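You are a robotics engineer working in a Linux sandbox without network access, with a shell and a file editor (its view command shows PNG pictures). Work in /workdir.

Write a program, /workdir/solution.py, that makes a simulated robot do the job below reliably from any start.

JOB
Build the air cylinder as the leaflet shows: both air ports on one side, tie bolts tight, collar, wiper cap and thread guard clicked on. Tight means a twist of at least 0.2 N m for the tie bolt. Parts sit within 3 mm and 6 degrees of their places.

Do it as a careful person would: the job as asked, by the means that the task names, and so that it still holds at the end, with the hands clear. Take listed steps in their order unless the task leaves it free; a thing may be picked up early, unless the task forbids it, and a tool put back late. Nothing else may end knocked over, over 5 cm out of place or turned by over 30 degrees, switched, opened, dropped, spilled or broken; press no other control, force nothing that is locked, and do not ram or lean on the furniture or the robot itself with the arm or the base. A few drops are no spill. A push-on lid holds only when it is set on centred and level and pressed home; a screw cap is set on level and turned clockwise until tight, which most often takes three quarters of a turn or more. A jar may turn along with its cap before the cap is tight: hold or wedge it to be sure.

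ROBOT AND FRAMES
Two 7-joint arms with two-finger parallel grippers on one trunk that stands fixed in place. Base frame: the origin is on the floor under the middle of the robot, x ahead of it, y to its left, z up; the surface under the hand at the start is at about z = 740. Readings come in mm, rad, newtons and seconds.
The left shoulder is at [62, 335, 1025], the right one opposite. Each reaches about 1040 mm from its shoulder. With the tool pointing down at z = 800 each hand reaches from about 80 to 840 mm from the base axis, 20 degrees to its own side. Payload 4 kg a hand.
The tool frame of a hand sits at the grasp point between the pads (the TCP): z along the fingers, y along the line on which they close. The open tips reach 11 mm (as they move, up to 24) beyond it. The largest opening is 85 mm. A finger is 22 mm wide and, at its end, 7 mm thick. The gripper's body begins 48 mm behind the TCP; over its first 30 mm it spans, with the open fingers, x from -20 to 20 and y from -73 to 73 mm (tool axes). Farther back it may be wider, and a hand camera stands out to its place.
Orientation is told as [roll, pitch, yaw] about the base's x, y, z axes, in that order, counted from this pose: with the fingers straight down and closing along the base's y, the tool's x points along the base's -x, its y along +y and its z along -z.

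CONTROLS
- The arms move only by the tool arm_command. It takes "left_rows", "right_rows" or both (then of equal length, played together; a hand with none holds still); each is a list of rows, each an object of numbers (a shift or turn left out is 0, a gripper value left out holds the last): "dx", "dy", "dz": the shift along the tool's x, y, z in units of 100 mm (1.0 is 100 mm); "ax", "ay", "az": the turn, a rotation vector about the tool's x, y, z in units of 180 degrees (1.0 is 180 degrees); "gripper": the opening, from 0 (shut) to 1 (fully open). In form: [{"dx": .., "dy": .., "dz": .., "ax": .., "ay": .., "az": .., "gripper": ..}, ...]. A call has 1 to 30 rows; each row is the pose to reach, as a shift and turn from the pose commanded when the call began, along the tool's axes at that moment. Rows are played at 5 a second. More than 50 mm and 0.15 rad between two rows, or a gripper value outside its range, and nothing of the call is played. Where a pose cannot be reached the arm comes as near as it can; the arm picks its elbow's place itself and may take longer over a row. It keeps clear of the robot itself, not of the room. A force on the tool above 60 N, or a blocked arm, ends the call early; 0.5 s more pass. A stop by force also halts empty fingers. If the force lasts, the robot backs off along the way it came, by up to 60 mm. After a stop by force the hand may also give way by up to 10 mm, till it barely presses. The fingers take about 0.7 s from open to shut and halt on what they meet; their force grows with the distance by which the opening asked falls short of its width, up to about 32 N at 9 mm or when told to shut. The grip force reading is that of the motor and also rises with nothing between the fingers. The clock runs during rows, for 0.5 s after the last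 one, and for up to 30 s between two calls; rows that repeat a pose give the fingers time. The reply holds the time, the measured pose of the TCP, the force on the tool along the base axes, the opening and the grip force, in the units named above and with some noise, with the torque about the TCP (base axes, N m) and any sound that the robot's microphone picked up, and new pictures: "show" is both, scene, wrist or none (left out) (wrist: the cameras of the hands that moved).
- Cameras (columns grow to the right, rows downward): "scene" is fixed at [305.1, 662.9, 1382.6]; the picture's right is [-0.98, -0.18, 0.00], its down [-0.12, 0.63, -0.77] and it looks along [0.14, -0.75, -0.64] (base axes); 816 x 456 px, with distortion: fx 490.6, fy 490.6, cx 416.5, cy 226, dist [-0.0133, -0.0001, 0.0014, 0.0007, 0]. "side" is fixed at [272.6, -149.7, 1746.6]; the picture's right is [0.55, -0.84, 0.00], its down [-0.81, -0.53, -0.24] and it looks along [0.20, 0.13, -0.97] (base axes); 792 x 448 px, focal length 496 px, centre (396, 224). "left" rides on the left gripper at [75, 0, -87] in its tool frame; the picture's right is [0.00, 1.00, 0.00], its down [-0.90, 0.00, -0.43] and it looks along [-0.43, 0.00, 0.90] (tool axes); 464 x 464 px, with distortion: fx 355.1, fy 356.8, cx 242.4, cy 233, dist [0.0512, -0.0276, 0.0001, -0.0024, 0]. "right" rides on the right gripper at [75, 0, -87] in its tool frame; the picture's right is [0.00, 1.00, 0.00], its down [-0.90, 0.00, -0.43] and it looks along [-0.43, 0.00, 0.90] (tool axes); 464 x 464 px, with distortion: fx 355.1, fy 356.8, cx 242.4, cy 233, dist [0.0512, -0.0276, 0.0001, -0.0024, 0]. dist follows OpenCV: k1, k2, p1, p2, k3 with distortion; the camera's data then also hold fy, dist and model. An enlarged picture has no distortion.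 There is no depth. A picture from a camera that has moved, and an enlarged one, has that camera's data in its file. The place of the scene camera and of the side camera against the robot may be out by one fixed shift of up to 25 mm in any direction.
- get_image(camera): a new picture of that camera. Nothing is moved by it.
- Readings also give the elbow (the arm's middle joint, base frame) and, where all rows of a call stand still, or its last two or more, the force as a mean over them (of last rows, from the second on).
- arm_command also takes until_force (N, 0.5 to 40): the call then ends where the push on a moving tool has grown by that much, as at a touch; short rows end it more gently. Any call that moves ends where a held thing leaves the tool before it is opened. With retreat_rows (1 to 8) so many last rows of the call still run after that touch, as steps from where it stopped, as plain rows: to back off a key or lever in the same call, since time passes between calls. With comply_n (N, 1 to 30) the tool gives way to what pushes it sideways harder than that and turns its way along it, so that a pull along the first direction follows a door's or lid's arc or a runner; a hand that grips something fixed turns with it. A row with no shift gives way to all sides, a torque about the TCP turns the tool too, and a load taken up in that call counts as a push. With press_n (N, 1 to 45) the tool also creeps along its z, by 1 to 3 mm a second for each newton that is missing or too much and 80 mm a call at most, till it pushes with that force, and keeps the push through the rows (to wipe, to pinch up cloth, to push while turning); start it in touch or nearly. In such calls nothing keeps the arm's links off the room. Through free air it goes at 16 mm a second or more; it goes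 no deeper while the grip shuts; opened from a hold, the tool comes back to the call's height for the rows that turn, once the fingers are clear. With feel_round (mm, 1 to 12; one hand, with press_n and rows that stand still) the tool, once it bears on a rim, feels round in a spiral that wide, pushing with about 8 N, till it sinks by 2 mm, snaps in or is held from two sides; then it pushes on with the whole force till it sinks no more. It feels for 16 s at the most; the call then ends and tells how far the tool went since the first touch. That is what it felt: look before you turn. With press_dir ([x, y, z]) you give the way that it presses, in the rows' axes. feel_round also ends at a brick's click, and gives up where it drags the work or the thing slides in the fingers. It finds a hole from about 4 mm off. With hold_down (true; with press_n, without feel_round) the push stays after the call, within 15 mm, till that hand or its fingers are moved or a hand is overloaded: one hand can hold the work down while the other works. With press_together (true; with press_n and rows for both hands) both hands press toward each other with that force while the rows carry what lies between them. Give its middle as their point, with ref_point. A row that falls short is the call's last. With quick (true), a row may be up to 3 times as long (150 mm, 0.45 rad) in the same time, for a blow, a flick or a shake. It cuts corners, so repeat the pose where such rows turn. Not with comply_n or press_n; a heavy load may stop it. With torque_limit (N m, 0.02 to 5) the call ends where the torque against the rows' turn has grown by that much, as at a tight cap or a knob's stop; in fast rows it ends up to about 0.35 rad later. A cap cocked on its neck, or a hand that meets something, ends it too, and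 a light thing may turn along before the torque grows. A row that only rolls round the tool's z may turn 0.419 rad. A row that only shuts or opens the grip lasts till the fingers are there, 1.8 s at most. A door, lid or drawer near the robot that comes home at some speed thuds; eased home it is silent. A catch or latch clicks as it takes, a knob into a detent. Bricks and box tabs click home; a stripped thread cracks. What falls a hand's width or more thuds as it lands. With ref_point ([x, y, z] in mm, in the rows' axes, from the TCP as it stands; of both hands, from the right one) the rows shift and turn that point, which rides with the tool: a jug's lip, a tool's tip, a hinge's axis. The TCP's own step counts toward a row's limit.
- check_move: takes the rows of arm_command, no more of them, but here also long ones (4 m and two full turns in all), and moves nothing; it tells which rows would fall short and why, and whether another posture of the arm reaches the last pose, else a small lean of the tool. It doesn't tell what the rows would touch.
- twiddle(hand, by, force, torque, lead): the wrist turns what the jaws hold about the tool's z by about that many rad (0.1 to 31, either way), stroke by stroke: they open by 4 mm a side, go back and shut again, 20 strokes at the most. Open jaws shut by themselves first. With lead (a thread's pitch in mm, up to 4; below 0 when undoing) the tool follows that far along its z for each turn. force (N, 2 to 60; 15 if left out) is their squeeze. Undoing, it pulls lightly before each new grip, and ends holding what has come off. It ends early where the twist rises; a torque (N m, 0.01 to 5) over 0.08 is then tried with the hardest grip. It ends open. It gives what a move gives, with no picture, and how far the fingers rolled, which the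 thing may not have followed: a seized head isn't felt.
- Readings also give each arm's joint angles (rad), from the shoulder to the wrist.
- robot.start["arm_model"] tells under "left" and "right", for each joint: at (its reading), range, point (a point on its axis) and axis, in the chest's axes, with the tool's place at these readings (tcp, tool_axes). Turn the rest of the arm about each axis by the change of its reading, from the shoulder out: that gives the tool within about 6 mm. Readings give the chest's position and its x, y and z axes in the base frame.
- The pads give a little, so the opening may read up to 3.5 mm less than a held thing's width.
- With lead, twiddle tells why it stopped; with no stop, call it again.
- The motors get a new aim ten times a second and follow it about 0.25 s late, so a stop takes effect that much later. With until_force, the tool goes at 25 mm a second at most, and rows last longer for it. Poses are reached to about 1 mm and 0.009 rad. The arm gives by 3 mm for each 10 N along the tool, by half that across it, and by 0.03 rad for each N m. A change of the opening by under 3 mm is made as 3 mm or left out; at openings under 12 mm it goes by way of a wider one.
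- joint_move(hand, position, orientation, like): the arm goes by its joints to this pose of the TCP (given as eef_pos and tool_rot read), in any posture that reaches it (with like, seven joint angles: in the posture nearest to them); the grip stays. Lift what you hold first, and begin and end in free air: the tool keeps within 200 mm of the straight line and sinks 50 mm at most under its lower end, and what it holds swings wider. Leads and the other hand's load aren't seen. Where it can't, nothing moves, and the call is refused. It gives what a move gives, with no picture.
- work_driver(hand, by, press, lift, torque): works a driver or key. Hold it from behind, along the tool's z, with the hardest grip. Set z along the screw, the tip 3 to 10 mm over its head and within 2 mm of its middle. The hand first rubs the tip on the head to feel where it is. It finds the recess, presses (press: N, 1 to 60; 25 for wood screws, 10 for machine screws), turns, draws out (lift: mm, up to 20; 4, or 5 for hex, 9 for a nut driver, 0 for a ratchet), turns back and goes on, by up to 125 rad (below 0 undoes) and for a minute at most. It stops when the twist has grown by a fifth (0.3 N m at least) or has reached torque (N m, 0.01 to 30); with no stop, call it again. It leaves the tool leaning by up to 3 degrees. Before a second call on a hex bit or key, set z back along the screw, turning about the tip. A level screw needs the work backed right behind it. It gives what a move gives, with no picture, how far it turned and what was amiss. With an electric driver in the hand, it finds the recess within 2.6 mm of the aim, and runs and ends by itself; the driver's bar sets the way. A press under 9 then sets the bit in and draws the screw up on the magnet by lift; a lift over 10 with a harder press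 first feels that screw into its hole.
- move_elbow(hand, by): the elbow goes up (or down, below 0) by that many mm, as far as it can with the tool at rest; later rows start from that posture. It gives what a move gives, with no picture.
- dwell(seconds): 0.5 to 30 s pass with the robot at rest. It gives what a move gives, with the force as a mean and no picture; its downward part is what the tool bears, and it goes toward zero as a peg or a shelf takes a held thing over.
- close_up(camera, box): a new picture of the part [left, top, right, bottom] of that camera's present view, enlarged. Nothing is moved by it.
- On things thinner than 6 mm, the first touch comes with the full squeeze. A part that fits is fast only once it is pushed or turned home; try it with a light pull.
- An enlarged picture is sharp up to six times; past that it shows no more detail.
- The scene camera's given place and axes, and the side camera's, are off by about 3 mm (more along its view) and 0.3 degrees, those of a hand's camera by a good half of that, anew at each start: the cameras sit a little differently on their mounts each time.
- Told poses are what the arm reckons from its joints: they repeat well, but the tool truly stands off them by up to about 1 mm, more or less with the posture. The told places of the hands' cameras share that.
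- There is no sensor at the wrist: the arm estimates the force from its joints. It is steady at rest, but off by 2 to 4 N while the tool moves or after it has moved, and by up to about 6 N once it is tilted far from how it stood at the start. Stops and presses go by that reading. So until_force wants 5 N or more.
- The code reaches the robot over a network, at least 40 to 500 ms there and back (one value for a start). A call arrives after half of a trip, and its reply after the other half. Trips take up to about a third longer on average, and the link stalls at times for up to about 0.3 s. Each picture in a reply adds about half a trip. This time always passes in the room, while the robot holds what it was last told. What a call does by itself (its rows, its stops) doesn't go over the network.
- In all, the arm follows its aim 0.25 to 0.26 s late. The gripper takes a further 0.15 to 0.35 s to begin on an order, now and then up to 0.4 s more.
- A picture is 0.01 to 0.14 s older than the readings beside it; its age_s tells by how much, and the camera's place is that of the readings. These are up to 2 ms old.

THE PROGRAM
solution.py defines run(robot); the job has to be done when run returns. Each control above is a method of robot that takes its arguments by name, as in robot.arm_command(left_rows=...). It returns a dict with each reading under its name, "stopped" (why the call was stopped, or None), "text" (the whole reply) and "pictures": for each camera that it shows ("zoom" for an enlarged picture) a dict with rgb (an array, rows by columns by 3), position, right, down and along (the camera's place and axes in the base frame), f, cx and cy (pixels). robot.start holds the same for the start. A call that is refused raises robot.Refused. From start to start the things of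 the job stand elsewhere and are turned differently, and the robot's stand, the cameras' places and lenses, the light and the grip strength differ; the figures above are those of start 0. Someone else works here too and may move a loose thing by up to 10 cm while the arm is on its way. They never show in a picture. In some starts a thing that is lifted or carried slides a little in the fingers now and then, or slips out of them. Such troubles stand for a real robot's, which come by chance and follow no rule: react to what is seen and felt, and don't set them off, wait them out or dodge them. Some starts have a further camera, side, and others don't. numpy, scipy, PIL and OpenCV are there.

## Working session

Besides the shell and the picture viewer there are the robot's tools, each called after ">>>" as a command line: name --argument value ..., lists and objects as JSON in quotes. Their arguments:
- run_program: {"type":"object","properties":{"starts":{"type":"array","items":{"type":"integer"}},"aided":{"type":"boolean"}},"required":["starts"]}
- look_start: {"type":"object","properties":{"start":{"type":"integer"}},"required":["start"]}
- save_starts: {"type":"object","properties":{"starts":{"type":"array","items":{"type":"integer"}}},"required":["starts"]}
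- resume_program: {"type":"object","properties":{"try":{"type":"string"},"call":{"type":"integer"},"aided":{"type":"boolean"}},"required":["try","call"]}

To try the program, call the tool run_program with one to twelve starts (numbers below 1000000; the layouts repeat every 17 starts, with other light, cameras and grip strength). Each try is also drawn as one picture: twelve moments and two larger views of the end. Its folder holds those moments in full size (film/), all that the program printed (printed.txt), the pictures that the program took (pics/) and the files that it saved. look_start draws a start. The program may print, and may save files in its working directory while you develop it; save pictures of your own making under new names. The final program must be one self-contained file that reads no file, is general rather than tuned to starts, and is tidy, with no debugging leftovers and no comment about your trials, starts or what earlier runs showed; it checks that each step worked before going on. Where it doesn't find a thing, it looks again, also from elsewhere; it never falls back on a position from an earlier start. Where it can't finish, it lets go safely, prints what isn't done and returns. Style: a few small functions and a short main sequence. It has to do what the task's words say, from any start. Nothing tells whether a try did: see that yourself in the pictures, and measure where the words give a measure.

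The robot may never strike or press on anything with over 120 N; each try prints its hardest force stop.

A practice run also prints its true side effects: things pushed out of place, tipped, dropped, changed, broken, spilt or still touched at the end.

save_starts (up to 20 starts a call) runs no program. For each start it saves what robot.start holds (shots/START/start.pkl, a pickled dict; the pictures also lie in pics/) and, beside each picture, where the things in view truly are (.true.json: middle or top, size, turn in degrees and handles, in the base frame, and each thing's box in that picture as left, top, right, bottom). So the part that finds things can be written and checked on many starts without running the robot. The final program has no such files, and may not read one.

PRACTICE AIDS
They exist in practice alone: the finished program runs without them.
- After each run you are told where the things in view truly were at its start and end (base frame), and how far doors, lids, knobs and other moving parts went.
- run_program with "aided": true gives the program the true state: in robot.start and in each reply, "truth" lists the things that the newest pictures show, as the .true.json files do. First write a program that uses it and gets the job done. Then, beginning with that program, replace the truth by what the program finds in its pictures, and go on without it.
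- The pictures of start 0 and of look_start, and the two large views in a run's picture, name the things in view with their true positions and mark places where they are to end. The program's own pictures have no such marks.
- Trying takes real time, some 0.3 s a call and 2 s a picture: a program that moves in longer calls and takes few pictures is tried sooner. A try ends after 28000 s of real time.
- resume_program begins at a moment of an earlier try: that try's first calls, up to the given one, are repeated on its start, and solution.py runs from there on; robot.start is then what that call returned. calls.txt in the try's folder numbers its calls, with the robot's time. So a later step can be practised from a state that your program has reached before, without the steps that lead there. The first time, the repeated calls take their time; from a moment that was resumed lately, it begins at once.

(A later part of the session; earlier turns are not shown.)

```bash
cd /workdir && sed -n 640,1075p solution.py
```

```text
# Distinct colours come first, so that the grey parts are looked for among fewer things.
PLAIN_FIRST = ('barrel seal', 'stepped seal', 'piston seal', 'piston seal', 'bumper ring', 'wiper cap', 'thread guard',
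               'collar', 'magnet ring', 'guide bush', 'head', 'base', 'piston disc', 'guide ring', 'barrel', 'piston rod',
               *['tie bolt'] * 4)


class Relief:
    """Height maps of what stands on the bench, widened by each of the margins."""
    CORNER, CELL = np.array([0, -750]), 2.0

    def __init__(self, solids):
        top = np.full((750, 600), TABLE, np.float32)
        for solid in sorted(solids, key=lambda s: s[:, 2].max()):
            cells = np.rint((solid[:, :2] - self.CORNER) / self.CELL).astype(np.int32)
            cv2.fillConvexPoly(top, cv2.convexHull(cells), float(solid[:, 2].max()))
        discs = [cv2.getStructuringElement(cv2.MORPH_ELLIPSE, (abs(m) + 1,) * 2) for m in MARGINS]
        self.maps = [(cv2.erode if m < 0 else cv2.dilate)(top, disc) for m, disc in zip(MARGINS, discs)]

    def cells(self, P):
        i, j = np.moveaxis(np.rint((P[..., :2] - self.CORNER) / self.CELL).astype(int), -1, 0)
        return j.clip(0, 749) * 600 + i.clip(0, 599)

    def room(self, P):
        """The level distance from each point to the nearest thing."""
        free = (self.maps[1] <= TABLE).astype(np.uint8)
        return self.CELL * cv2.distanceTransform(free, cv2.DIST_L2, 5).take(self.cells(P))

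    def rises(self, P, slack=np.inf):
        """For each margin: how far each set of points has to go up to keep it. `slack` caps the margin below."""
        cells, z = self.cells(P), P[..., 2]
        return np.array([(top.take(cells) + np.minimum(m, slack) - z).max(-1) for m, top in zip(MARGINS, self.maps)])

    def crowding(self, P, slack=np.inf):
        return CROWDING[(self.rises(P, slack) <= 0.01).sum(0)]


class Bench:
    """What stands where: the furniture, the loose parts, and the cylinder as far as it is built."""

    def __init__(self):
        self.rack = self.leaflet = None
        self.loose, self.built = [], []

    @property
    def base(self):
        return self.built[0]

    def add(self, part):
        (self.built if part.name == 'base' else self.loose).append(part)

    def remove(self, part):
        self.loose, self.built = ([p for p in parts if p is not part] for parts in (self.loose, self.built))

    def missing(self):
        known = [part.name for part in self.loose + self.built]
        return [name for name in SHAPES if known.count(name) < PLAIN_FIRST.count(name)]

    def on_rack(self, P):
        return self.rack[0] + np.asarray(P, float) @ self.rack[1].T

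    def racked(self, views):
        """The bolts that stand in the rack."""
        slots = [Part('tie bolt', self.on_rack((0, -71 - 56 * k, 5.5)), self.rack[1]) for k in range(4)]
        return [bolt for score, bolt in (best_sight(views, slot, 5) for slot in slots) if score > 0.25]

    def leaflet_solids(self):
        at, Q = self.leaflet
        return [at + box((x - 2, 280 - 0.8 * x), (-212, 212), (0, 1.75 * x + 4)) @ Q.T for x in range(0, 150, 2)]

    def rack_solids(self):
        return [self.on_rack(box((-26, 26), ys, (0, top))) for ys, top in (((-267, -43), 42), ((-345, -267), 26))]

    def surroundings(self):
        """The stand of the barrel seal, the table's two open edges, the tape, the two walls, and the next work place."""
        return [self.on_rack(box(*spans)) for spans in (
            ((-26, 26), (-43, 38), (0, RAILS - 1)),
            ((-340, 335), (-465, -436), (0, 0.1)), ((-500, -307), (-460, 900), (0, 0.1)), ((-320, 335), (359, 382), (0, 0)),
            ((-900, 500), (-800, -457), (0, 900)), ((335, 600), (-800, 900), (0, 900)),
            ((-320, 335), (460, 900), (0, 80)), ((80, 335), (460, 900), (0, 300)))]

    def things(self, without=()):
        return self.rack_solids() + [s for part in self.loose + self.built if part not in without for s in part.solids()]

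    def solids(self, without=()):
        return self.leaflet_solids() + self.things(without)

    def relief(self, without=()):
        return Relief(self.solids(without) + self.surroundings() if self.rack else [])

    def beside(self, point):
        """The solids other than those that stand round this point."""
        return self.solids([part for part in self.loose + self.built if gap(part.at, point) < 10])

    def flush_with(self, goal):
        """The built parts that the fingers come down on by design when they set a part on the cylinder."""
        on_cylinder = self.built and gap(goal.at, self.base.at) < 45
        return [part for part in self.built if on_cylinder and part.name not in ('piston rod', 'tie bolt')]

    def in_front_of(self, part, height):
        """What may cover a view from above onto the part at this height."""
        return [np.maximum(s, [-np.inf, -np.inf, height]) for s in self.things([part]) if s[:, 2].max() > height + 1]

    def area(self, near=np.zeros(3), reach=np.inf):
        """The x range and the y range of the work place, or of what lies within reach of a point."""
        low, high = self.on_rack([(-345, -465, 0), (335, 450, 0)])
        return tuple(zip(np.maximum(low, near - reach), np.minimum(high, near + reach)))[:2]

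    def free_places(self):
        return self.on_rack(list(product(range(-280, 200, 12), range(-390, 340, 12), [0])))

    def exposure(self, P):
        """How deep these points lie in the strip along the table's open edges, from where a dropped part may go over."""
        return np.maximum([-180, -350] - ((P - self.rack[0]) @ self.rack[1])[..., :2], 0).sum(-1)

    def shift_cylinder(self, anchor, at, Q):
        """Takes the built parts along to where one of them has been seen."""
        spin, old = rz(heading(Q @ anchor.Q.T)), anchor.at.copy()
        for part in self.built:
            part.at, part.Q = np.append(at[:2], old[2]) + spin @ (part.at - old), spin @ part.Q

    def anchor(self):
        """The square part that is on top of the cylinder, by which it is located."""
        return [part for part in self.built if part.shape.plate][-1]

    def summit(self):
        return max(s[:, 2].max() for part in self.built for s in part.solids())

    def find_fixtures(self, views):
        at, Q, score = locate(views, RACK_TOP, (650, -90, TABLE), 240)
        if score < 0.8:
            raise Trouble('the bolt rack is not in sight')
        self.rack = at, Q
        self.leaflet = locate(views, LEAFLET_FACE, self.on_rack((100, 165, 0)), 90)[:2]

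    def find(self, views, name):
        found = [c for view in views * (name != 'tie bolt') for c in upright_candidates(view, name, TABLE, self.area())
                 if gap(c[1].at, self.rack[0]) > 35]
        if name == 'barrel seal':
            found += [c for view in views for c in upright_candidates(view, name, TABLE + RAILS, self.area())
                      if gap(c[1].at, self.rack[0]) < 25]
        score, part = max(found, key=lambda t: t[0], default=(0, None))
        return part if score > 0.4 else None

    def perches(self, area):
        """Points over an area at which the middle of a fallen part may be: just above the table or above other things."""
        P = np.stack(np.meshgrid(*(np.arange(*span, 4) for span in (*area, (TABLE + 4, TABLE + 200)))), -1).reshape(-1, 3)
        relief = Relief(self.things())
        return P[P[:, 2] < relief.maps[-1].take(relief.cells(P)) + 28]

    def lookalikes(self, name):
        """The solids of the known things that could be taken for this part."""
        shape, parts = SHAPES[name], self.loose + self.built
        if shape.colour is METAL:
            return self.solids() + self.surroundings()[:3]
        return ([p.solids()[-1] for p in parts if p.shape.plate] + self.surroundings()[2:4] * int(hue_match(YELLOW, shape) > 0.35)
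                + [s for p in parts if hue_match(np.array([*p.shape.colour, 0]), shape) > 0.35 for s in p.solids()])

    def hints(self, views, name):
        """The places at which a part that does not stand on the table is most likely to be."""
        views, found = [view.hide_only(self.lookalikes(name)) for view in views], []
        if name not in LONG:
            return blobs(views, name, self.perches(self.area()))
        for _, part in settled(views, long_guesses(views, name, self.area())):
            found += [part.middle] * all(gap(part.middle, other) > 50 for other in found)
        return found[:3]

    def identify(self, views, name, near):
        """The pose in which close views of a place show a part best, and its score. Standing on the table is favoured."""
        views, area = [view.hide_only(self.lookalikes(name)) for view in views], self.area(near, 90)
        if name in LONG:
            guesses = long_guesses(views, name, self.area(near, 170))
        else:
            middle = blobs(views, name, self.perches(area))[0]
            guesses = short_guesses([view.hide_only(self.in_front_of(None, middle[2] + 6)) for view in views], name, middle)
        found = [c for c in settled(views, guesses) if np.vstack(c[1].solids())[:, 2].min() > TABLE - 9]
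        for view in views * (name != 'tie bolt'):
            found += [(1.2 * agreement(views, part), part) for _, part in upright_candidates(view, name, TABLE, area, 1)]
        score, part = max(found, key=lambda t: t[0], default=(0, None))
        if part and part.shape.plate:
            face_port(views[0], part)
        elif part and part.shape.reversible and part.Q[2, 2] < 0:
            part.at, part.Q = part.reversed()
        return score, part

    def follow_cylinder(self, views):
        """Looks for the cylinder if it does not stand where it stood."""
        anchor = self.anchor()
        if best_sight(views, anchor, 4)[0] < 0.3:
            found = [c for view in views for c in upright_candidates(view, anchor.name, anchor.at[2], self.area())]
            score, seen = max((c for c in found if gap(c[1].at, anchor.at) < 130), key=lambda t: t[0], default=(0, None))
            if score > 0.3:
                self.shift_cylinder(anchor, seen.at, seen.Q)

    def update(self, views, afresh):
        """Confirms the known parts, and looks for the others standing on the table."""
        def hide(solids):
            for view in views:
                view.hide(solids)

        if self.rack is None:
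            self.find_fixtures(views)
        hide(self.leaflet_solids())
        if self.built:
            self.follow_cylinder(views)
        wanted = sorted(PLAIN_FIRST, key=self.missing().count)  # a lost part is easily taken for one that is not
        known, doubtful, self.loose = self.loose, [], self.racked(views)
        for part in [part for part in known if part.gauge is not KNOB and not (afresh and part.upright)]:
            score, moved = best_sight(views, part, 4)
            (self.loose if score > 0.4 else doubtful).append(moved if score > 0.4 else part)
        for part in self.built + self.loose:
            if part.name in wanted:
                wanted.remove(part.name)
                hide(part.solids())
            else:
                self.remove(part)
        for name in wanted:
            if name != 'barrel seal':
                hide(self.rack_solids() + self.surroundings()[:1])
            part = self.find(views, name) or next((p for p in doubtful if p.name == name and p not in self.loose), None)
            if part:
                self.add(part)
                hide(part.solids())


# ---------------------------------------------------------------- the arms

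CAMERA = np.array([75.0, 0.0, -87.0])
OPTICS = np.array([[0, 1, 0], [-0.9024, 0, -0.431], [-0.431, 0, 0.9024]])  # the camera's right, down and along
UPPER_ARM, FOREARM, WRIST, EASY_REACH = 420.8, 314.3, 309.5, 722
SHOULDER_TORQUE = 33.8  # N m, the most that leaves enough for lifting
OPEN = 85


def tip(opening):
    """How far the finger tips stand beyond the TCP."""
    return np.sqrt(57.15 ** 2 - (opening / 2 - 5.5) ** 2) - 32.25


def gripper(opening, end, step=np.inf, inset=0):
    """Solids of the hand in the tool frame, with the finger tips at `end`."""
    w = opening / 2
    finger = ((11, w + inset, w + 8, end - 14, end), (11, w + inset, w + 13, end - 38, end - 14),
              (18, w + inset, w + 30, -48, end - 36), (18, 42, 50 + 0.55 * w, -66, -48), (18, 42, 66 + 0.17 * w, -96, -66))
    body = ((-20, 20), (-42, 42), (-103, -48)), ((-55, -27), (-18, 18), (-121, -85)), ((65, 99), (-15, 15), (-119, -85))
    wrist = box((30, 77), (-48, 48), (-165, -140), 2 * step), np.vstack([circle(r, z) for r, z in (
        (38, -103), (38, -140), (46, -170), (46, -220), (50, -290), (50, -360))])
    return ([box((-x, x), (side * a, side * b), (low, high), step) for x, a, b, low, high in finger for side in (-1, 1)]
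            + [box(*spans, step) for spans in body] + list(wrist))


class Arm:
    """An arm with its gripper and camera.

    `load` is the part that it holds, in the tool frame, at the opening `hold`; `release` is the opening that lets it go;
    `source` is that part as it lay, with the pose in which it was gripped.
    """

    def __init__(self, robot, hand):
        self.robot, self.hand, side = robot, hand, 1 if hand == 'left' else -1
        self.shoulder = robot.start['chest position'] + np.array([60, 330 * side, 0])
        self.rest, self.other_rest = np.array([240, 330 * side, 1120]), np.array([240, -330 * side, 1120])
        self.signs = np.array([-side, 1, side, 1, side, 1, side])
        self.lens, self.correction, self.grey = robot.start['pictures'][hand], np.zeros(6), None
        self.load, self.hold, self.release, self.source = None, 0, OPEN, None
        self.sounds, self.mishaps, self.mount = '', [], LEVEL
        self.read(robot.start)
        self.mount = self.poses(self.joints[None])[1][0].T @ self.R

    def read(self, reply, aim=None):
        """Takes in a reply. `aim` is the pose that was commanded, and is kept unless the tool has not got there."""
        self.at = np.array(reply[self.hand + '_eef_pos'])
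        self.R = Rotation.from_euler('xyz', reply[self.hand + '_tool_rot']).as_matrix() @ DOWN
        self.aim = aim if aim and not reply['stopped'] and np.linalg.norm(aim[0] - self.at) < 2.5 else (self.at, self.R)
        self.joints, self.width = reply[self.hand + '_joint angles'] * self.signs, reply[self.hand + '_width']
        self.sounds += str(reply.get('heard', ''))
        if self.load and self.width < self.hold - 4:
            name = self.load.name
            self.grip(min(self.hold + 8, OPEN))
            raise Trouble(f'the {name} slipped out of the fingers')
        return reply['stopped'] or ''

    def poses(self, joints):
        """The tool poses for rows of joint angles."""
        upper = Rotation.from_euler('ZYZ', joints[:, :3])
        fore = upper * Rotation.from_euler('Y', joints[:, 3:4])
        R = (fore * Rotation.from_euler('ZYZ', joints[:, 4:])).as_matrix() @ self.mount
        return self.shoulder + UPPER_ARM * upper.apply(UP) + FOREARM * fore.apply(UP) + WRIST * R[..., 2], R

    def posture(self, at, R):
        """The joint angles, elbow up, for one tool pose or for many."""
        d = at - WRIST * R[..., 2] - self.shoulder
        elbow = np.arccos(np.clip(((d * d).sum(-1) - UPPER_ARM ** 2 - FOREARM ** 2) / (2 * UPPER_ARM * FOREARM), -1, 1))
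        swing = np.arctan2(d[..., 1], d[..., 0])
        lift = np.arctan2(gap(d, 0), d[..., 2]) - np.arctan2(FOREARM * np.sin(elbow), UPPER_ARM + FOREARM * np.cos(elbow))
        fore = Rotation.from_euler('ZY', np.stack([swing, lift + elbow], -1))
        wrist = (fore.inv() * Rotation.from_matrix(R @ self.mount.T)).as_euler('ZYZ')
        return np.concatenate([np.stack([swing, lift, 0 * lift, elbow], -1), wrist], -1)

    def forearm(self, at, R):
        """For many tool poses, points under the forearm and to the right of the elbow, which wanders if the wrist is straight."""
        joints = self.posture(at, R)
        elbow = self.shoulder + UPPER_ARM * Rotation.from_euler('ZY', joints[:, :2]).apply(UP)
        beside = elbow + np.outer(np.where(joints[:, 5] < 0.45, 295, 115), [0, -1, 0])
        below = np.linspace(at - WRIST * R[..., 2], elbow, 12, axis=1)[:, :8, None] + [-58 * UP, *circle(41, -41, 8)]
        return np.hstack([beside[:, None], below.reshape(len(at), -1, 3)])

    def strain(self, at, R, weight=0):
        """Zero for a comfortable pose, more near the arm's limits or after a mishap there, infinite beyond the limits."""
        elbow, twist, bend, roll = np.moveaxis(abs(self.posture(at, R)[..., 3:]), -1, 0)
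        wrist = at - WRIST * R[..., 2]
        apart = np.minimum(gap(at, self.other_rest), gap(wrist, self.other_rest))
        torque = (30.6 * gap(wrist, self.shoulder) + (10 + weight) * gap(at, self.shoulder)) / 1000
        room = np.array([elbow - 0.25, 2.5 - elbow, (2.8 - twist) / 3, (bend - 0.25) / 1.5, 1.97 - bend, (2.8 - roll) / 1.5,
                         apart / 300 - 0.7, (SHOULDER_TORQUE - torque) / 5])
        mishaps = sum((gap(at, place) < 40) & ((R * axes).sum((-2, -1)) > 2.85) for place, axes in self.mishaps)
        return np.where(room.min(0) > 0, 2 * np.maximum(0, 0.4 - room).sum(0) + mishaps, np.inf)

    def mishap(self, text):
        """A trouble that may be due to the present pose, which is less liked from now on."""
        self.mishaps.append((self.at, self.R))
        return Trouble(text)

    def within_reach(self, at, R):
        """The orientation tipped, wrist toward the shoulder, until the arm reaches the place in it."""
        for _ in range(2):
            d = at - WRIST * R[..., 2] - self.shoulder
            axis, excess = np.cross(R[..., 2], unit(d)), np.linalg.norm(d, axis=-1) - EASY_REACH
            R = turn(axis * np.clip(excess / WRIST / (axis * axis).sum(-1), 0, 0.5)[..., None]) @ R
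        return R

    def play(self, path, opening=None, **options):
        """Runs through tool poses, and returns why it stopped early, if it did."""
        for first in range(0, len(path), 30):
            rows, (start, axes) = [], self.aim
            for at, R in path[first:first + 30]:
                shift, spin = (at - start) @ axes / 100, Rotation.from_matrix(axes.T @ R).as_rotvec() / np.pi
                rows.append(dict(zip(('dx', 'dy', 'dz', 'ax', 'ay', 'az'), [*shift.tolist(), *spin.tolist()])))
            if opening is not None:
                rows[0]['gripper'] = min(float(opening) / OPEN, 1.0)
            reply = self.robot.arm_command(**{self.hand + '_rows': rows}, **options)
            stopped = self.read(reply, (at, R))
            if stopped:
                return stopped
        return ''

    def move(self, at, R=None, step=40, touch=None, opening=None):
        """Goes straight to a pose. With `touch` (N) it stops on contact, and tells whether it did.

        The force reading wanders, so a contact far from the goal counts only when it is met twice.
        """
        R, met = self.aim[1] if R is None else R, np.inf
        for _ in range(5):
            start, axes = self.aim
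            spin = Rotation.from_matrix(R @ axes.T).as_rotvec()
            n = int(max(np.linalg.norm(at - start) / step, np.linalg.norm(spin) / 0.14)) + 1
            path = [(start + (at - start) * k / n, turn(spin * k / n) @ axes) for k in [*range(1, n + 1), n]]
            stopped = self.play(path, opening, **({'until_force': touch} if touch else {}))
            short = np.linalg.norm(at - self.at)
            if touch and 'force' in stopped:
                if short < 9 or short > met - 4:
                    return True
                met = short
            elif stopped and 'held thing' not in stopped:
                raise self.mishap(stopped)
            elif not stopped and (short < 2.5 or touch and short < 6):
                return short >= 2.5 and touch < 10
        raise self.mishap(f'the {self.hand} hand falls short of its goal')

    def jump(self, at, R, joints, splits=2):
        """Goes to a pose by the joints; in stages, and at last in straight steps, if the swing is refused."""
        try:
            stopped = self.read(self.robot.joint_move(
                hand=self.hand, position=at.tolist(), like=(joints * self.signs).tolist(),
                orientation=Rotation.from_matrix(R @ DOWN).as_euler('xyz').tolist()), (at, R))
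        except self.robot.Refused:
            way = np.linspace(self.joints, joints, 5)[1:]
            poses = list(zip(*self.poses(way)))
            if splits:
                self.jump(*poses[1], way[1], splits - 1)
                return self.jump(at, R, joints, splits - 1)
            for pose in poses[:-1] + [(at, R)]:
                self.move(*pose)
            return
        if stopped and 'held thing' not in stopped:
            raise self.mishap(stopped)
        if stopped:
            self.jump(at, R, joints)

    def approach(self, at, R, opening=None):
        """Goes carefully to a pose at which nothing should be touched."""
        if self.move(at, R, touch=12, opening=opening):
            raise self.mishap('something is in the way of the hand')

    def rise(self, height):
        self.move(self.aim[0] + height * UP, step=8)

    def grip(self, opening):
        self.load = None
        self.play([self.aim] * 4, opening)

    def let_go(self):
        self.grip(self.release)
        self.rise(25)

    def press(self, force, **options):
        """Pushes straight down with a steady force."""
        self.play([self.aim] * 9, press_n=force, press_dir=(-UP @ self.R).tolist(), **options)
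        self.aim = self.at, self.R

    def carry(self, part):
        """Takes note of where the held part is."""
        self.load = Part(part.name, (part.at - self.at) @ self.R, self.R.T @ part.Q)

    def held(self):
        return Part(self.load.name, self.at + self.R @ self.load.at, self.R @ self.load.Q)

    def solids(self):
        return [self.at + solid @ self.R.T for solid in gripper(self.width, tip(self.width) + 1)[:11]]

    def picture(self):
        return View(self.robot.get_image(camera=self.hand)['pictures'][self.hand], self.correction).hide_hand(self.solids())

    def zoom(self, points, margin):
        """An enlarged picture of these points and of so many mm round them."""
        d = ((points - self.at) @ self.R - CAMERA) @ OPTICS.T
        scale, side = self.lens['f'] / d[:, 2:].clip(20), len(self.lens['rgb']) - 1
        uv = [self.lens['cx'], self.lens['cy']] + scale * d[:, :2]
        low, high = (uv - margin * scale).min(0).clip(0, side), (uv + margin * scale).max(0).clip(0, side)
        size = int(max(side / 6, *(high - low)))
        left, top = ((low + high - size) / 2).clip(0, side - size).astype(int).tolist()
        reply = self.robot.close_up(camera=self.hand, box=[left, top, left + size, top + size])
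        return View(reply['pictures']['zoom'], self.correction, self.grey).hide_hand(self.solids())


# ---------------------------------------------------------------- planning
```

```bash
cd /workdir && sed -n 1075,1500p solution.py
```

```text
@dataclass(frozen=True)
class Recipe:
    """How a part is held and set in. Heights count from its underside."""
    width: float            # between the pads while it is held
    tips: float = 1         # height of the finger tips
    aim: float = 0          # how far above its seat it is brought before it is let go
    slop: float = 2         # how much higher than that it may come to rest
    free: float = 0         # the height on the cylinder from which it may be left to slide down
    squeeze: float = 0      # the opening that is asked for to hold it
    lean: float = 0.6       # the most that the hand may lean
    sides: tuple = ()       # heights at which it may also be held from the side
    inside: float = 0       # for a soft ring that is held by its bore: the opening at which the fingers are free in it
    wall: float = 0         # for a soft ring that is held by its wall: how far that is from its axis
    weight: float = 0       # N
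    clicks: bool = False
    flips: bool = False     # whether it may be held like this while it is upside down, too
    faces: bool = False     # whether it is held between its two faces instead, as it stands on its rim


GRIP_ON_KNOB = 153
RECIPES = {
    'base': Recipe(80, 15, lean=0.75, weight=12),
    'barrel seal': Recipe(31, 0.5, aim=3, slop=8, squeeze=35, lean=0, inside=26),
    'bumper ring': Recipe(31, 0, aim=6.5, squeeze=31, lean=0.45),
    'piston rod': Recipe(16, 131, aim=-4, slop=14, sides=(110, 85), weight=4),
    'piston seal': Recipe(48.8, free=84, lean=0.75),
    'guide ring': Recipe(48.8, free=84, lean=0.75),
    'magnet ring': Recipe(47, free=84, lean=0.75),
    'piston disc': Recipe(48.3, free=180),
    'collar': Recipe(28, aim=2, free=180, clicks=True),
    'barrel': Recipe(57, 79, free=58, sides=(70,)),
    'stepped seal': Recipe(20.6, 2.3, aim=3.5, slop=6, squeeze=24.6, lean=0, inside=17.6),
    'head': Recipe(34, 28, aim=-2, slop=5, lean=0.45, weight=4.5),
    'tie bolt': Recipe(24.8, 141, aim=-2, slop=8, sides=(GRIP_ON_KNOB,)),
    'guide bush': Recipe(23.2, 18, aim=-2, slop=4.5, sides=(22,)),
    'wiper cap': Recipe(32.4, 2, aim=5, slop=6, clicks=True),
    'thread guard': Recipe(19, 4, aim=8, slop=6, clicks=True),
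}
# Further holds on a fallen part, which only serve to set it down elsewhere.
SPARE_HOLDS = {
    'barrel seal': Recipe(3.5, -2.5, lean=1, wall=26),
    'bumper ring': Recipe(31, squeeze=31, sides=(4, 9)),
    'piston seal': Recipe(48.8, sides=(4, 9)),
    'guide ring': Recipe(48.8, sides=(4, 9)),
    'magnet ring': Recipe(47, sides=(4, 8)),
    'piston disc': Recipe(48.3, sides=(4, 8)),
    'collar': Recipe(28, 0, lean=1, sides=(5, 10), flips=True),
    'barrel': Recipe(57, 79, sides=(48,)),
    'stepped seal': Recipe(6.5, 3.5, lean=1, wall=24.5, flips=True),
    'head': Recipe(34, 27, lean=1),
    'tie bolt': Recipe(6, 141, lean=-1, sides=(115, 85, 55)),
    'guide bush': Recipe(23.2, 18, sides=(14,)),
    'wiper cap': Recipe(32.4, 1, lean=1, sides=(6.5, 12), flips=True),
    'thread guard': Recipe(19, 4, lean=1, sides=(4, 9, 13.5), flips=True),
}
CRUISE = 960                       # the hands travel above this height,
LOW_FLOORS = (800, 825, 850, 875)  # or with a part in them above one of these
CLICK = 30                         # N, the push that takes a snap fit home


def spread(name, recipe):
    """The opening with which a part is approached and let go."""
    across = 2 * SHAPES[name].face[1] if recipe.tips < 2 and not recipe.wall else 0
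    return recipe.inside or min(OPEN, max(recipe.width, across) + 14)


@lru_cache(None)
def cloud(opening, width):
    """Points on the hand, and for each the clearance that it should keep below itself."""
    P = np.vstack(gripper(opening, tip(width), 8, 3))
    return P, 0.15 * (tip(width) - P[:, 2])


def upright_grasp(name, lean, tips, width):
    """A part in the frame of a hand that leans over it, with the fingers' lowest corner at height `tips`.

    The part's axis runs through the middle of what the pads cover of it.
    """
    R, side, slope = tool(0, lean), np.copysign(1, lean), np.tan(abs(lean)) + 1e-9
    depth = 0.6 * min(SHAPES[name].height - tips, 20)
    inward = (min(depth / slope, 22 / np.cos(lean) - depth * slope) - depth * slope) / 2
    return Part(name, (R @ [11 * side, 0, tip(width)] + [side * inward, 0, -tips]) @ R, R.T)


def grasps(name, recipe):
    """The ways to hold a part, with their costs. One that is pressed on while it is held needs a nearly upright hand."""
    if recipe.faces:
        shape, frames = SHAPES[name], [along(np.array([0, side, 0])) for side in (-1, 1)]
        return [(2, Part(name, (tip(recipe.width) + shape.radius - 12) * UP - Q @ shape.middle, Q)) for Q in frames]
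    most = 0.15 if recipe.clicks and not recipe.free else recipe.lean
    leans = [0] + [side * lean for lean in (0.07, 0.15, 0.3, 0.45, 0.6, 0.75, 1) for side in (1, -1)]
    found = [(0, upright_grasp(name, lean, recipe.tips, recipe.width)) for lean in leans if abs(lean) <= most]
    found += [(0, Part(name, *grasp.reversed())) for _, grasp in found if recipe.flips]
    if recipe.wall:
        found = [(0, Part(name, grasp.at + [0, y, 0], grasp.Q)) for _, grasp in found for y in (-recipe.wall, recipe.wall)]
    for depth, height, lean, side in product((7, 3), recipe.sides, np.radians(np.arange(30, 140, 15)), (-1, 1)):
        R = tool(0, side * lean)
        found.append((3.5 - depth / 2, Part(name, np.array([0, 0, tip(recipe.width) - depth]) - height * UP @ R, R.T)))
    return found


def shows_tip(grasp):
    """Whether the camera sees the far end of a bolt that is held like this, past its knob."""
    end, knob = (unit(grasp.point([0, 0, height]) - CAMERA) for height in (0, GRIP_ON_KNOB))
    return end @ OPTICS[2] > 0.87 and end @ knob < np.cos(0.2)


def tool_pose(grasp, part, spin=LEVEL):
    """Where the tool is while it has this grasp on the part, for one spin about the part's axis or for many."""
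    R = part.Q @ spin @ grasp.Q.T
    return part.at - R @ grasp.at, R


def placed(points, at, R):
    return at[..., None, :] + points @ np.swapaxes(R, -1, -2)


def way_up(arm, at, R, points, floor):
    """Poses that take the points straight up above `floor`, tipped where the arm's reach ends."""
    height = np.maximum(floor - placed(points, at, R)[..., 2].min(-1), 0)[..., None]
    return [(at + share * height * UP, arm.within_reach(at + share * height * UP, R)) for share in (0.25, 0.5, 0.75, 1)]


def effort(arm, relief, at, R, hand, lift=0, load=None):
    """The cost of working at each of these tool poses, of rising from it by `lift`, and of the way on up."""
    weight = RECIPES[load.name].weight if load else 0
    cost = 1.5 * np.arccos(np.clip(-R[:, 2, 2], -1, 1)) + arm.strain(at, R, weight) + arm.strain(at + lift * UP, R, weight)
    cost += relief.crowding(arm.forearm(at, R)) + np.where(abs(R[:, 2, 1]) < 0.3, 0, np.inf)
    k = np.isfinite(cost)
    if k.any():
        points = np.vstack([hand[0][::2], *(load.solids() if load else [])])
        way = way_up(arm, (at + lift * UP)[k], R[k], points, CRUISE)
        crowding = relief.crowding(placed(hand[0], at[k], R[k]), hand[1])
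        for stop, tipped in way:
            angle = np.linalg.norm(tipped[..., 2] - R[k, :, 2], axis=1)
            if angle.max() > 0.01:
                crowding = np.maximum(crowding, np.where(angle > 0.01, relief.crowding(placed(points, stop, tipped)), 0))
        cost[k] += crowding + angle + arm.strain(stop, tipped) / 2
    return cost


def clearing(part):
    """How far above the grasp the hand looks at a part, which is also how far it first lifts it."""
    return max(50, part.shape.height - RECIPES[part.name].tips + 25) if part.upright else 70


@dataclass
class Plan:
    cost: float
    arm: Arm = None
    recipe: Recipe = None
    grasp: Part = None
    spin: np.ndarray = None  # about the part's axis, between its pose in the grasp and its goal
    rise: float = 0          # how far above its aim the part is let go, for the hand to stay off the rod


def plan_carry(cell, part, goal, entry, recipe):
    """The cheapest way to carry a part to `goal`, coming down from the height `entry`."""
    bench, hand = cell.bench, cloud(spread(part.name, recipe), recipe.width)
    spins = np.array([rz(a) for a in ((0, np.pi) if recipe.width == RECIPES['base'].width else SPINS)])
    hollow = [p for p in bench.built if recipe.inside and p.name == 'barrel' and gap(p.at, part.at) < 12]
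    around = bench.relief([part] + hollow)
    beside = bench.relief([part] + bench.flush_with(goal))
    best, aim = Plan(np.inf), goal.raised(max(recipe.aim, 0))
    for (dislike, grasp), arm in product(grasps(part.name, recipe), cell.arms):
        if goal.gauge is KNOB and not shows_tip(grasp):
            continue
        take = dislike + effort(arm, around, *tool_pose(grasp, part, spins), hand, clearing(part), grasp)
        if take.min() >= best.cost:
            continue
        at, R = tool_pose(grasp, aim, spins)
        rises = beside.rises(placed(hand[0][hand[0][:, 2] < -47], at, R)).clip(0)[..., None] * bool(recipe.free)
        rise, clear = rises[3], np.minimum(rises[-1], rises[3] + 20)
        put = effort(arm, beside, at + clear * UP, R, hand, np.maximum(entry + 12 - aim.at[2] - clear, 0), grasp)
        put += (0.01 * rise + 8 * (rise > max(TABLE + recipe.free - aim.at[2], 0)))[:, 0]
        i, j = [(take + put).argmin()] * 2 if part.shape.plate else (take.argmin(), put.argmin())
        cost = take[i] + put[j] + cell.change_over(arm)
        if cost < best.cost:
            held = Part(part.name, grasp.at, grasp.Q @ spins[i].T)
            best = Plan(cost, arm, recipe, held, spins[j] @ spins[i].T, rise[j, 0])
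    return best


def plan_look(cell, arms, target, yaws, leans, distances, unlike=()):
    """The cost, the arm and the tool pose of the best view of a point, preferably unlike some earlier views."""
    choices = list(product(yaws, leans, distances))
    R = np.array([tool(yaw, lean) for yaw, lean, _ in choices])
    at = np.array([target - Rk @ (CAMERA + distance * OPTICS[2]) for Rk, (_, _, distance) in zip(R, choices)])
    liking = np.array([abs(lean - leans[0]) * 5 + abs(distance - distances[0]) / 80 for _, lean, distance in choices])
    liking += sum(30 * np.exp(9 * (R @ OPTICS[2] @ unit(target - view.eye) - 1)) for view in unlike)
    relief, eyes = cell.bench.relief(), at + R @ CAMERA
    in_way = Relief(cell.bench.beside(target)).rises(np.linspace(target, eyes, 40, axis=1)[:, 8:])[5] > 0
    costs = liking + 4 * in_way + [effort(arm, relief, at, R, cloud(OPEN, OPEN)) + cell.change_over(arm) for arm in arms]
    i, k = np.unravel_index(costs.argmin(), costs.shape)
    return costs[i, k], arms[i], at[k], R[k]


def remoteness(cell, places):
    """How far beyond the comfortable reach of both arms these places lie."""
    near, far = np.sort([gap(places, arm.shoulder) for arm in cell.arms], 0)
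    return np.maximum(0, far - 620) + 3 * np.maximum(0, near - 610)


def free_spots(cell, part, Q):
    """Clear places on the table for a part in this orientation, the best first, with their costs."""
    places = cell.bench.free_places()
    bulk, middles = placed(part.shape.bulk, places, Q), places + Q @ part.shape.middle
    room = cell.bench.relief([part]).room(bulk).min(1)
    costs = 60 / room.clip(1, 70) + remoteness(cell, middles) / 15 + gap(middles, [450, 0, 0]) / 300
    costs += np.where(room > 8, cell.bench.exposure(bulk).max(1) / 80, np.inf)
    spots, underside = [], (np.vstack(part.shape.hulls) @ Q.T)[:, 2].min()
    while len(spots) < 3 and np.isfinite(costs.min()):
        k = costs.argmin()
        spots.append((costs[k], Part(part.name, places[k] - underside * UP, Q)))
        costs[gap(places, places[k]) < 50] = np.inf
    return spots


def plan_aside(cell, part):
    """The cheapest way to carry a part to a clear place, and that place.

    It is stood up there if it can be; or else let go aslant, so that it falls onto its underside; or else laid down.
    """
    shape = part.shape
    slants = [slant for slant in (0.6, 1.05, 1.25) if slant < np.arctan2(shape.radius, shape.height / 2) - 0.1]
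    yaws = SPINS[::6] if shape.plate and not part.upright else [0]
    poses = [(0, rz(heading(part.Q) + yaw)) for yaw in yaws if part.name != 'tie bolt']
    recipes = [replace(RECIPES[part.name], aim=0, free=0, clicks=False)]
    if not part.upright:
        poses += [(6 + 4 * slant ** 2 + 3 * np.cos(yaw), rz(yaw) @ ry(slant) @ rz(np.pi))
                  for slant, yaw in product(slants + [np.pi / 2] + [np.pi] * int(tilt(part.Q) > 2.8), SPINS[::6])]
        recipes += [SPARE_HOLDS[part.name]] if part.name in SPARE_HOLDS else []
        recipes += [Recipe(shape.height, 2, faces=True)] if shape.height < 30 else []
        recipes += [replace(RECIPES['base'], lean=1, flips=True)] if shape.plate else []
    best = np.inf, Plan(np.inf), None
    for dislike, Q in sorted(poses, key=lambda t: t[0]):
        for (cost, goal), recipe in product(free_spots(cell, part, Q), recipes):
            if dislike + cost < best[0]:
                plan = plan_carry(cell, part, goal.raised(1), TABLE, recipe)
                best = min(best, (dislike + cost + plan.cost, plan, goal), key=lambda t: t[0])
    return best[1:]


# ---------------------------------------------------------------- moving and looking

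class Cell:
    """The robot at its bench. One arm works at a time while the other one rests."""

    def __init__(self, robot):
        self.robot, self.bench = robot, Bench()
        self.arms = Arm(robot, 'left'), Arm(robot, 'right')
        self.faults = Trouble, robot.Refused, ValueError  # the last one from a fit that has nothing to go by
        self.views = []      # those of the last survey
        self.witness = None  # the arm that last located the cylinder; the two arms reckon a little differently

    def change_over(self, arm):
        return 0.5 * (gap(arm.at, arm.rest) < 10)

    def park(self, but=None):
        for arm in self.arms[::-1]:
            if arm is not but and gap(arm.at, arm.rest) > 10:
                self.swing(arm, arm.rest, tool(np.pi), None if arm.load else OPEN)

    def travel(self, arm, at, R, opening=None):
        self.park(but=arm)
        if not (arm.load and self.skim(arm, at, R)):
            self.swing(arm, at, R, opening)

    def skim(self, arm, at, R):
        """Takes the held part across as low as the way is clear, so that it has not far to fall if it slips.

        It stops short of a pose that lies high up, and tells whether it has got all the way.
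        """
        relief, hand = self.bench.relief(), cloud(round(arm.width), round(arm.width))
        points = np.vstack([hand[0][::3], arm.load.point(arm.load.shape.bulk)])
        height = placed(points, at, R)[:, 2].min()
        short = height > LOW_FLOORS[-1]
        places = at + (np.vstack([circle(130, 0, 12), circle(190)]) if short else np.zeros((1, 3)))
        exposure, turns = self.bench.exposure(places + R @ arm.load.middle), np.array([R] * len(places))
        for floor in LOW_FLOORS:
            rising = way_up(arm, *arm.aim, points, floor)[-1]
            if np.linalg.norm(rising[0] - arm.at) > 3:
                arm.move(*rising)
            ends = places + (floor - height) * UP
            ways = arm.poses(np.linspace(arm.joints, arm.posture(ends, turns), 40).reshape(-1, 7))
            rises = relief.rises(np.hstack([placed(points, *ways), arm.forearm(*ways)]))[-1].reshape(40, -1)
            costs = effort(arm, relief, ends, turns, hand, 0, arm.load) + exposure / 25 + gap(ends, at) / 50
            costs[(rises.max(0) > -10) | (short * exposure > 20)] = np.inf
            if np.isfinite(costs.min()):
                arm.jump(ends[costs.argmin()], R, arm.posture(ends[costs.argmin()], R))
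                if not short:
                    arm.approach(at, R)
                return not short
        return False

    def swing(self, arm, at, R, opening):
        """Goes up, across by the joints on a path that is clear, and carefully down to a pose."""
        relief = self.bench.relief()
        points = np.vstack([cloud(OPEN, 0)[0][::3], *(arm.load.solids() if arm.load else [])])

        def route(at, R, floor, inward):
            way = way_up(arm, at, R, points, floor)
            top, tipped = way[-1]
            inside = top + inward * unit(([400, 0, 0] - top) * [1, 1, 0])
            return (way[-1:] if np.allclose(tipped, R) else way) + [(inside, tipped)] * (inward > 0)

        for floor, inward in ((CRUISE, 0), (CRUISE + 40, 0), (CRUISE + 40, 60), (CRUISE + 80, 90)):
            for stop, tipped in route(*arm.aim, floor, inward):
                if np.linalg.norm(stop - arm.at) > 3:
                    arm.move(stop, tipped)
            *down, top = route(at, R, floor, inward)
            if relief.crowding(placed(points, *arm.poses(np.linspace(arm.joints, arm.posture(*top), 24)))).max() < 1:
                break
        arm.jump(*top, arm.posture(*top))
        for pose in down[::-1] + [(at, R)]:
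            arm.approach(*pose, opening)


def survey(cell, count):
    """Pictures the bench from above with both hands, and takes note of what stands where.

    Surveys in a row are made from different places, and every other one trusts nothing that was found before.
    """
    R, views, shift = tool(np.pi, -0.445), [], ((0, 0), (-50, 60), (20, -50))[count % 3]
    cell.park()
    for arm, places in zip(cell.arms, (((450, 180), (700, 180), (450, -80)), ((700, -100), (720, -360), (450, -350)))):
        for place in places:
            at = np.append(np.add(place, shift), 1190) - R @ CAMERA
            cell.travel(arm, at, arm.within_reach(at, R), OPEN)
            views.append(arm.picture())
        arm.grey = np.median([view.grey for view in views[-3:]], 0)
    cell.views = views
    cell.bench.update(views, afresh=count % 2)


def examine(cell, name, near):
    """Looks at a place from three sides, and then more closely if the part is small.

    Returns how well the part is seen there, and the part in whatever pose it has, or None.
    """
    arms, best, part = cell.arms, 0, None
    for reach, distances in ((130, (300, 340, 380)), (35, (240, 280, 330, 380)))[:1 if name not in SMALL else 2]:
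        views = []
        for _ in range(3):
            cost, arm, at, R = plan_look(cell, arms, near, SPINS, (0.1, 0.3, -0.1, -0.3), distances, views)
            if np.isfinite(cost):
                cell.travel(arm, at, R, OPEN)
                arms, views = [arm], views + [arm.zoom(near[None], reach)]
        score, seen = cell.bench.identify(views, name, near) if views else (0, None)
        if score < 0.22:
            break
        best, part, near = max(best, score), seen, seen.middle
    return best, part


def retrieve(cell, name):
    """Finds out where and how the loose parts of this name lie, after one may have been dropped or knocked over.

    A faint sighting only counts if no better one turns up.
    """
    def note(score, part):
        if score > 0.33:
            bench.add(part)
        elif part:
            faint.append((score, part))

    bench, faint = cell.bench, []
    for part in [part for part in bench.loose if part.name == name and part.gauge is not KNOB]:
        bench.remove(part)
        score, seen = examine(cell, name, part.middle)
        note(score, (seen or part).like(part))
    sources = [arm.source[0].middle for arm in cell.arms if arm.source and arm.source[0].name == name]
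    for near in bench.hints(cell.views, name) + sources if name in bench.missing() else []:
        if name in bench.missing():
            note(*examine(cell, name, near))
    for _, part in sorted(faint, key=lambda t: -t[0]):
        if name in bench.missing() and all(gap(p.middle, part.middle) > 10 for p in bench.loose if p.name == name):
            bench.add(part)


def look(cell, arm, part, reach, play):
    """A close look at a part: its pose, how well that fits, and the picture."""
    view = arm.zoom(part.showpiece(), reach + 4)
    view.hide(cell.bench.in_front_of(part, part.point([0, 0, part.shape.face[2]])[2]))
    view.hide(arm.held().solids() if arm.load else [])
    at, Q, score = view.fit(part.gauge, part.at, part.Q, reach, play)
    return Part(part.name, at, Q), score, view


def locate_cylinder(cell, arm):
    """Measures where the cylinder stands, if the arm's camera has enough of it in sight."""
    anchor = cell.bench.anchor()
    seen, score, view = look(cell, arm, anchor, 6, (2, 2, 0.4, 0, 0, 0.03))
    if view.in_sight(anchor) > 0.2:
        if score < 0.3:
            raise Trouble('the cylinder does not stand where it stood')
        cell.bench.shift_cylinder(anchor, seen.at, seen.Q)
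        cell.witness = arm


def view_cylinder(cell, arms, target, yaws=SPINS):
    """Brings the camera of one of the arms to bear on a point of the cylinder, locates it, and returns that arm."""
    _, arm, at, R = plan_look(cell, arms, target, yaws, (0.3, 0.15, 0.45, 0), (210, 250, 290, 330))
    cell.travel(arm, at, R, OPEN)
    locate_cylinder(cell, arm)
    return arm


def calibrate(cell, arm):
    """Finds how the arm's camera truly sits on its mount, by looking at one part from four sides."""
    def plan(part):
        return [plan_look(cell, [arm], part.point([0, 0, part.shape.face[2]]), SPINS[6 * k:6 * k + 5], (0, 0.2, -0.2, -0.4),
                          np.array([0, 30, -30, 70]) + (190, 260)[k % 2]) for k in range(4)]

    def misses(x):
        spots = []
        for picture, spot in sightings:
            told, true = View(picture), View(picture, x[:6])
            spots.append(true.eye + true.axes @ told.axes.T @ (spot - told.eye) - x[6:])
        return np.r_[np.ravel(spots) / 0.2, x[:3] / 2, x[3:6] / 0.25, (x[8] - part.point(mark)[2]) / 0.5]

    names = 'base', 'head', 'piston disc', 'guide ring', 'magnet ring'
    parts = [p for p in cell.bench.built + cell.bench.loose if p.name in names]
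    part = min(parts, key=lambda p: max(gap(p.at, arm.shoulder), 560) + 150 * (not p.shape.plate))
    mark, sightings, arm.correction = [0, 0, part.shape.face[2]], [], np.zeros(6)
```

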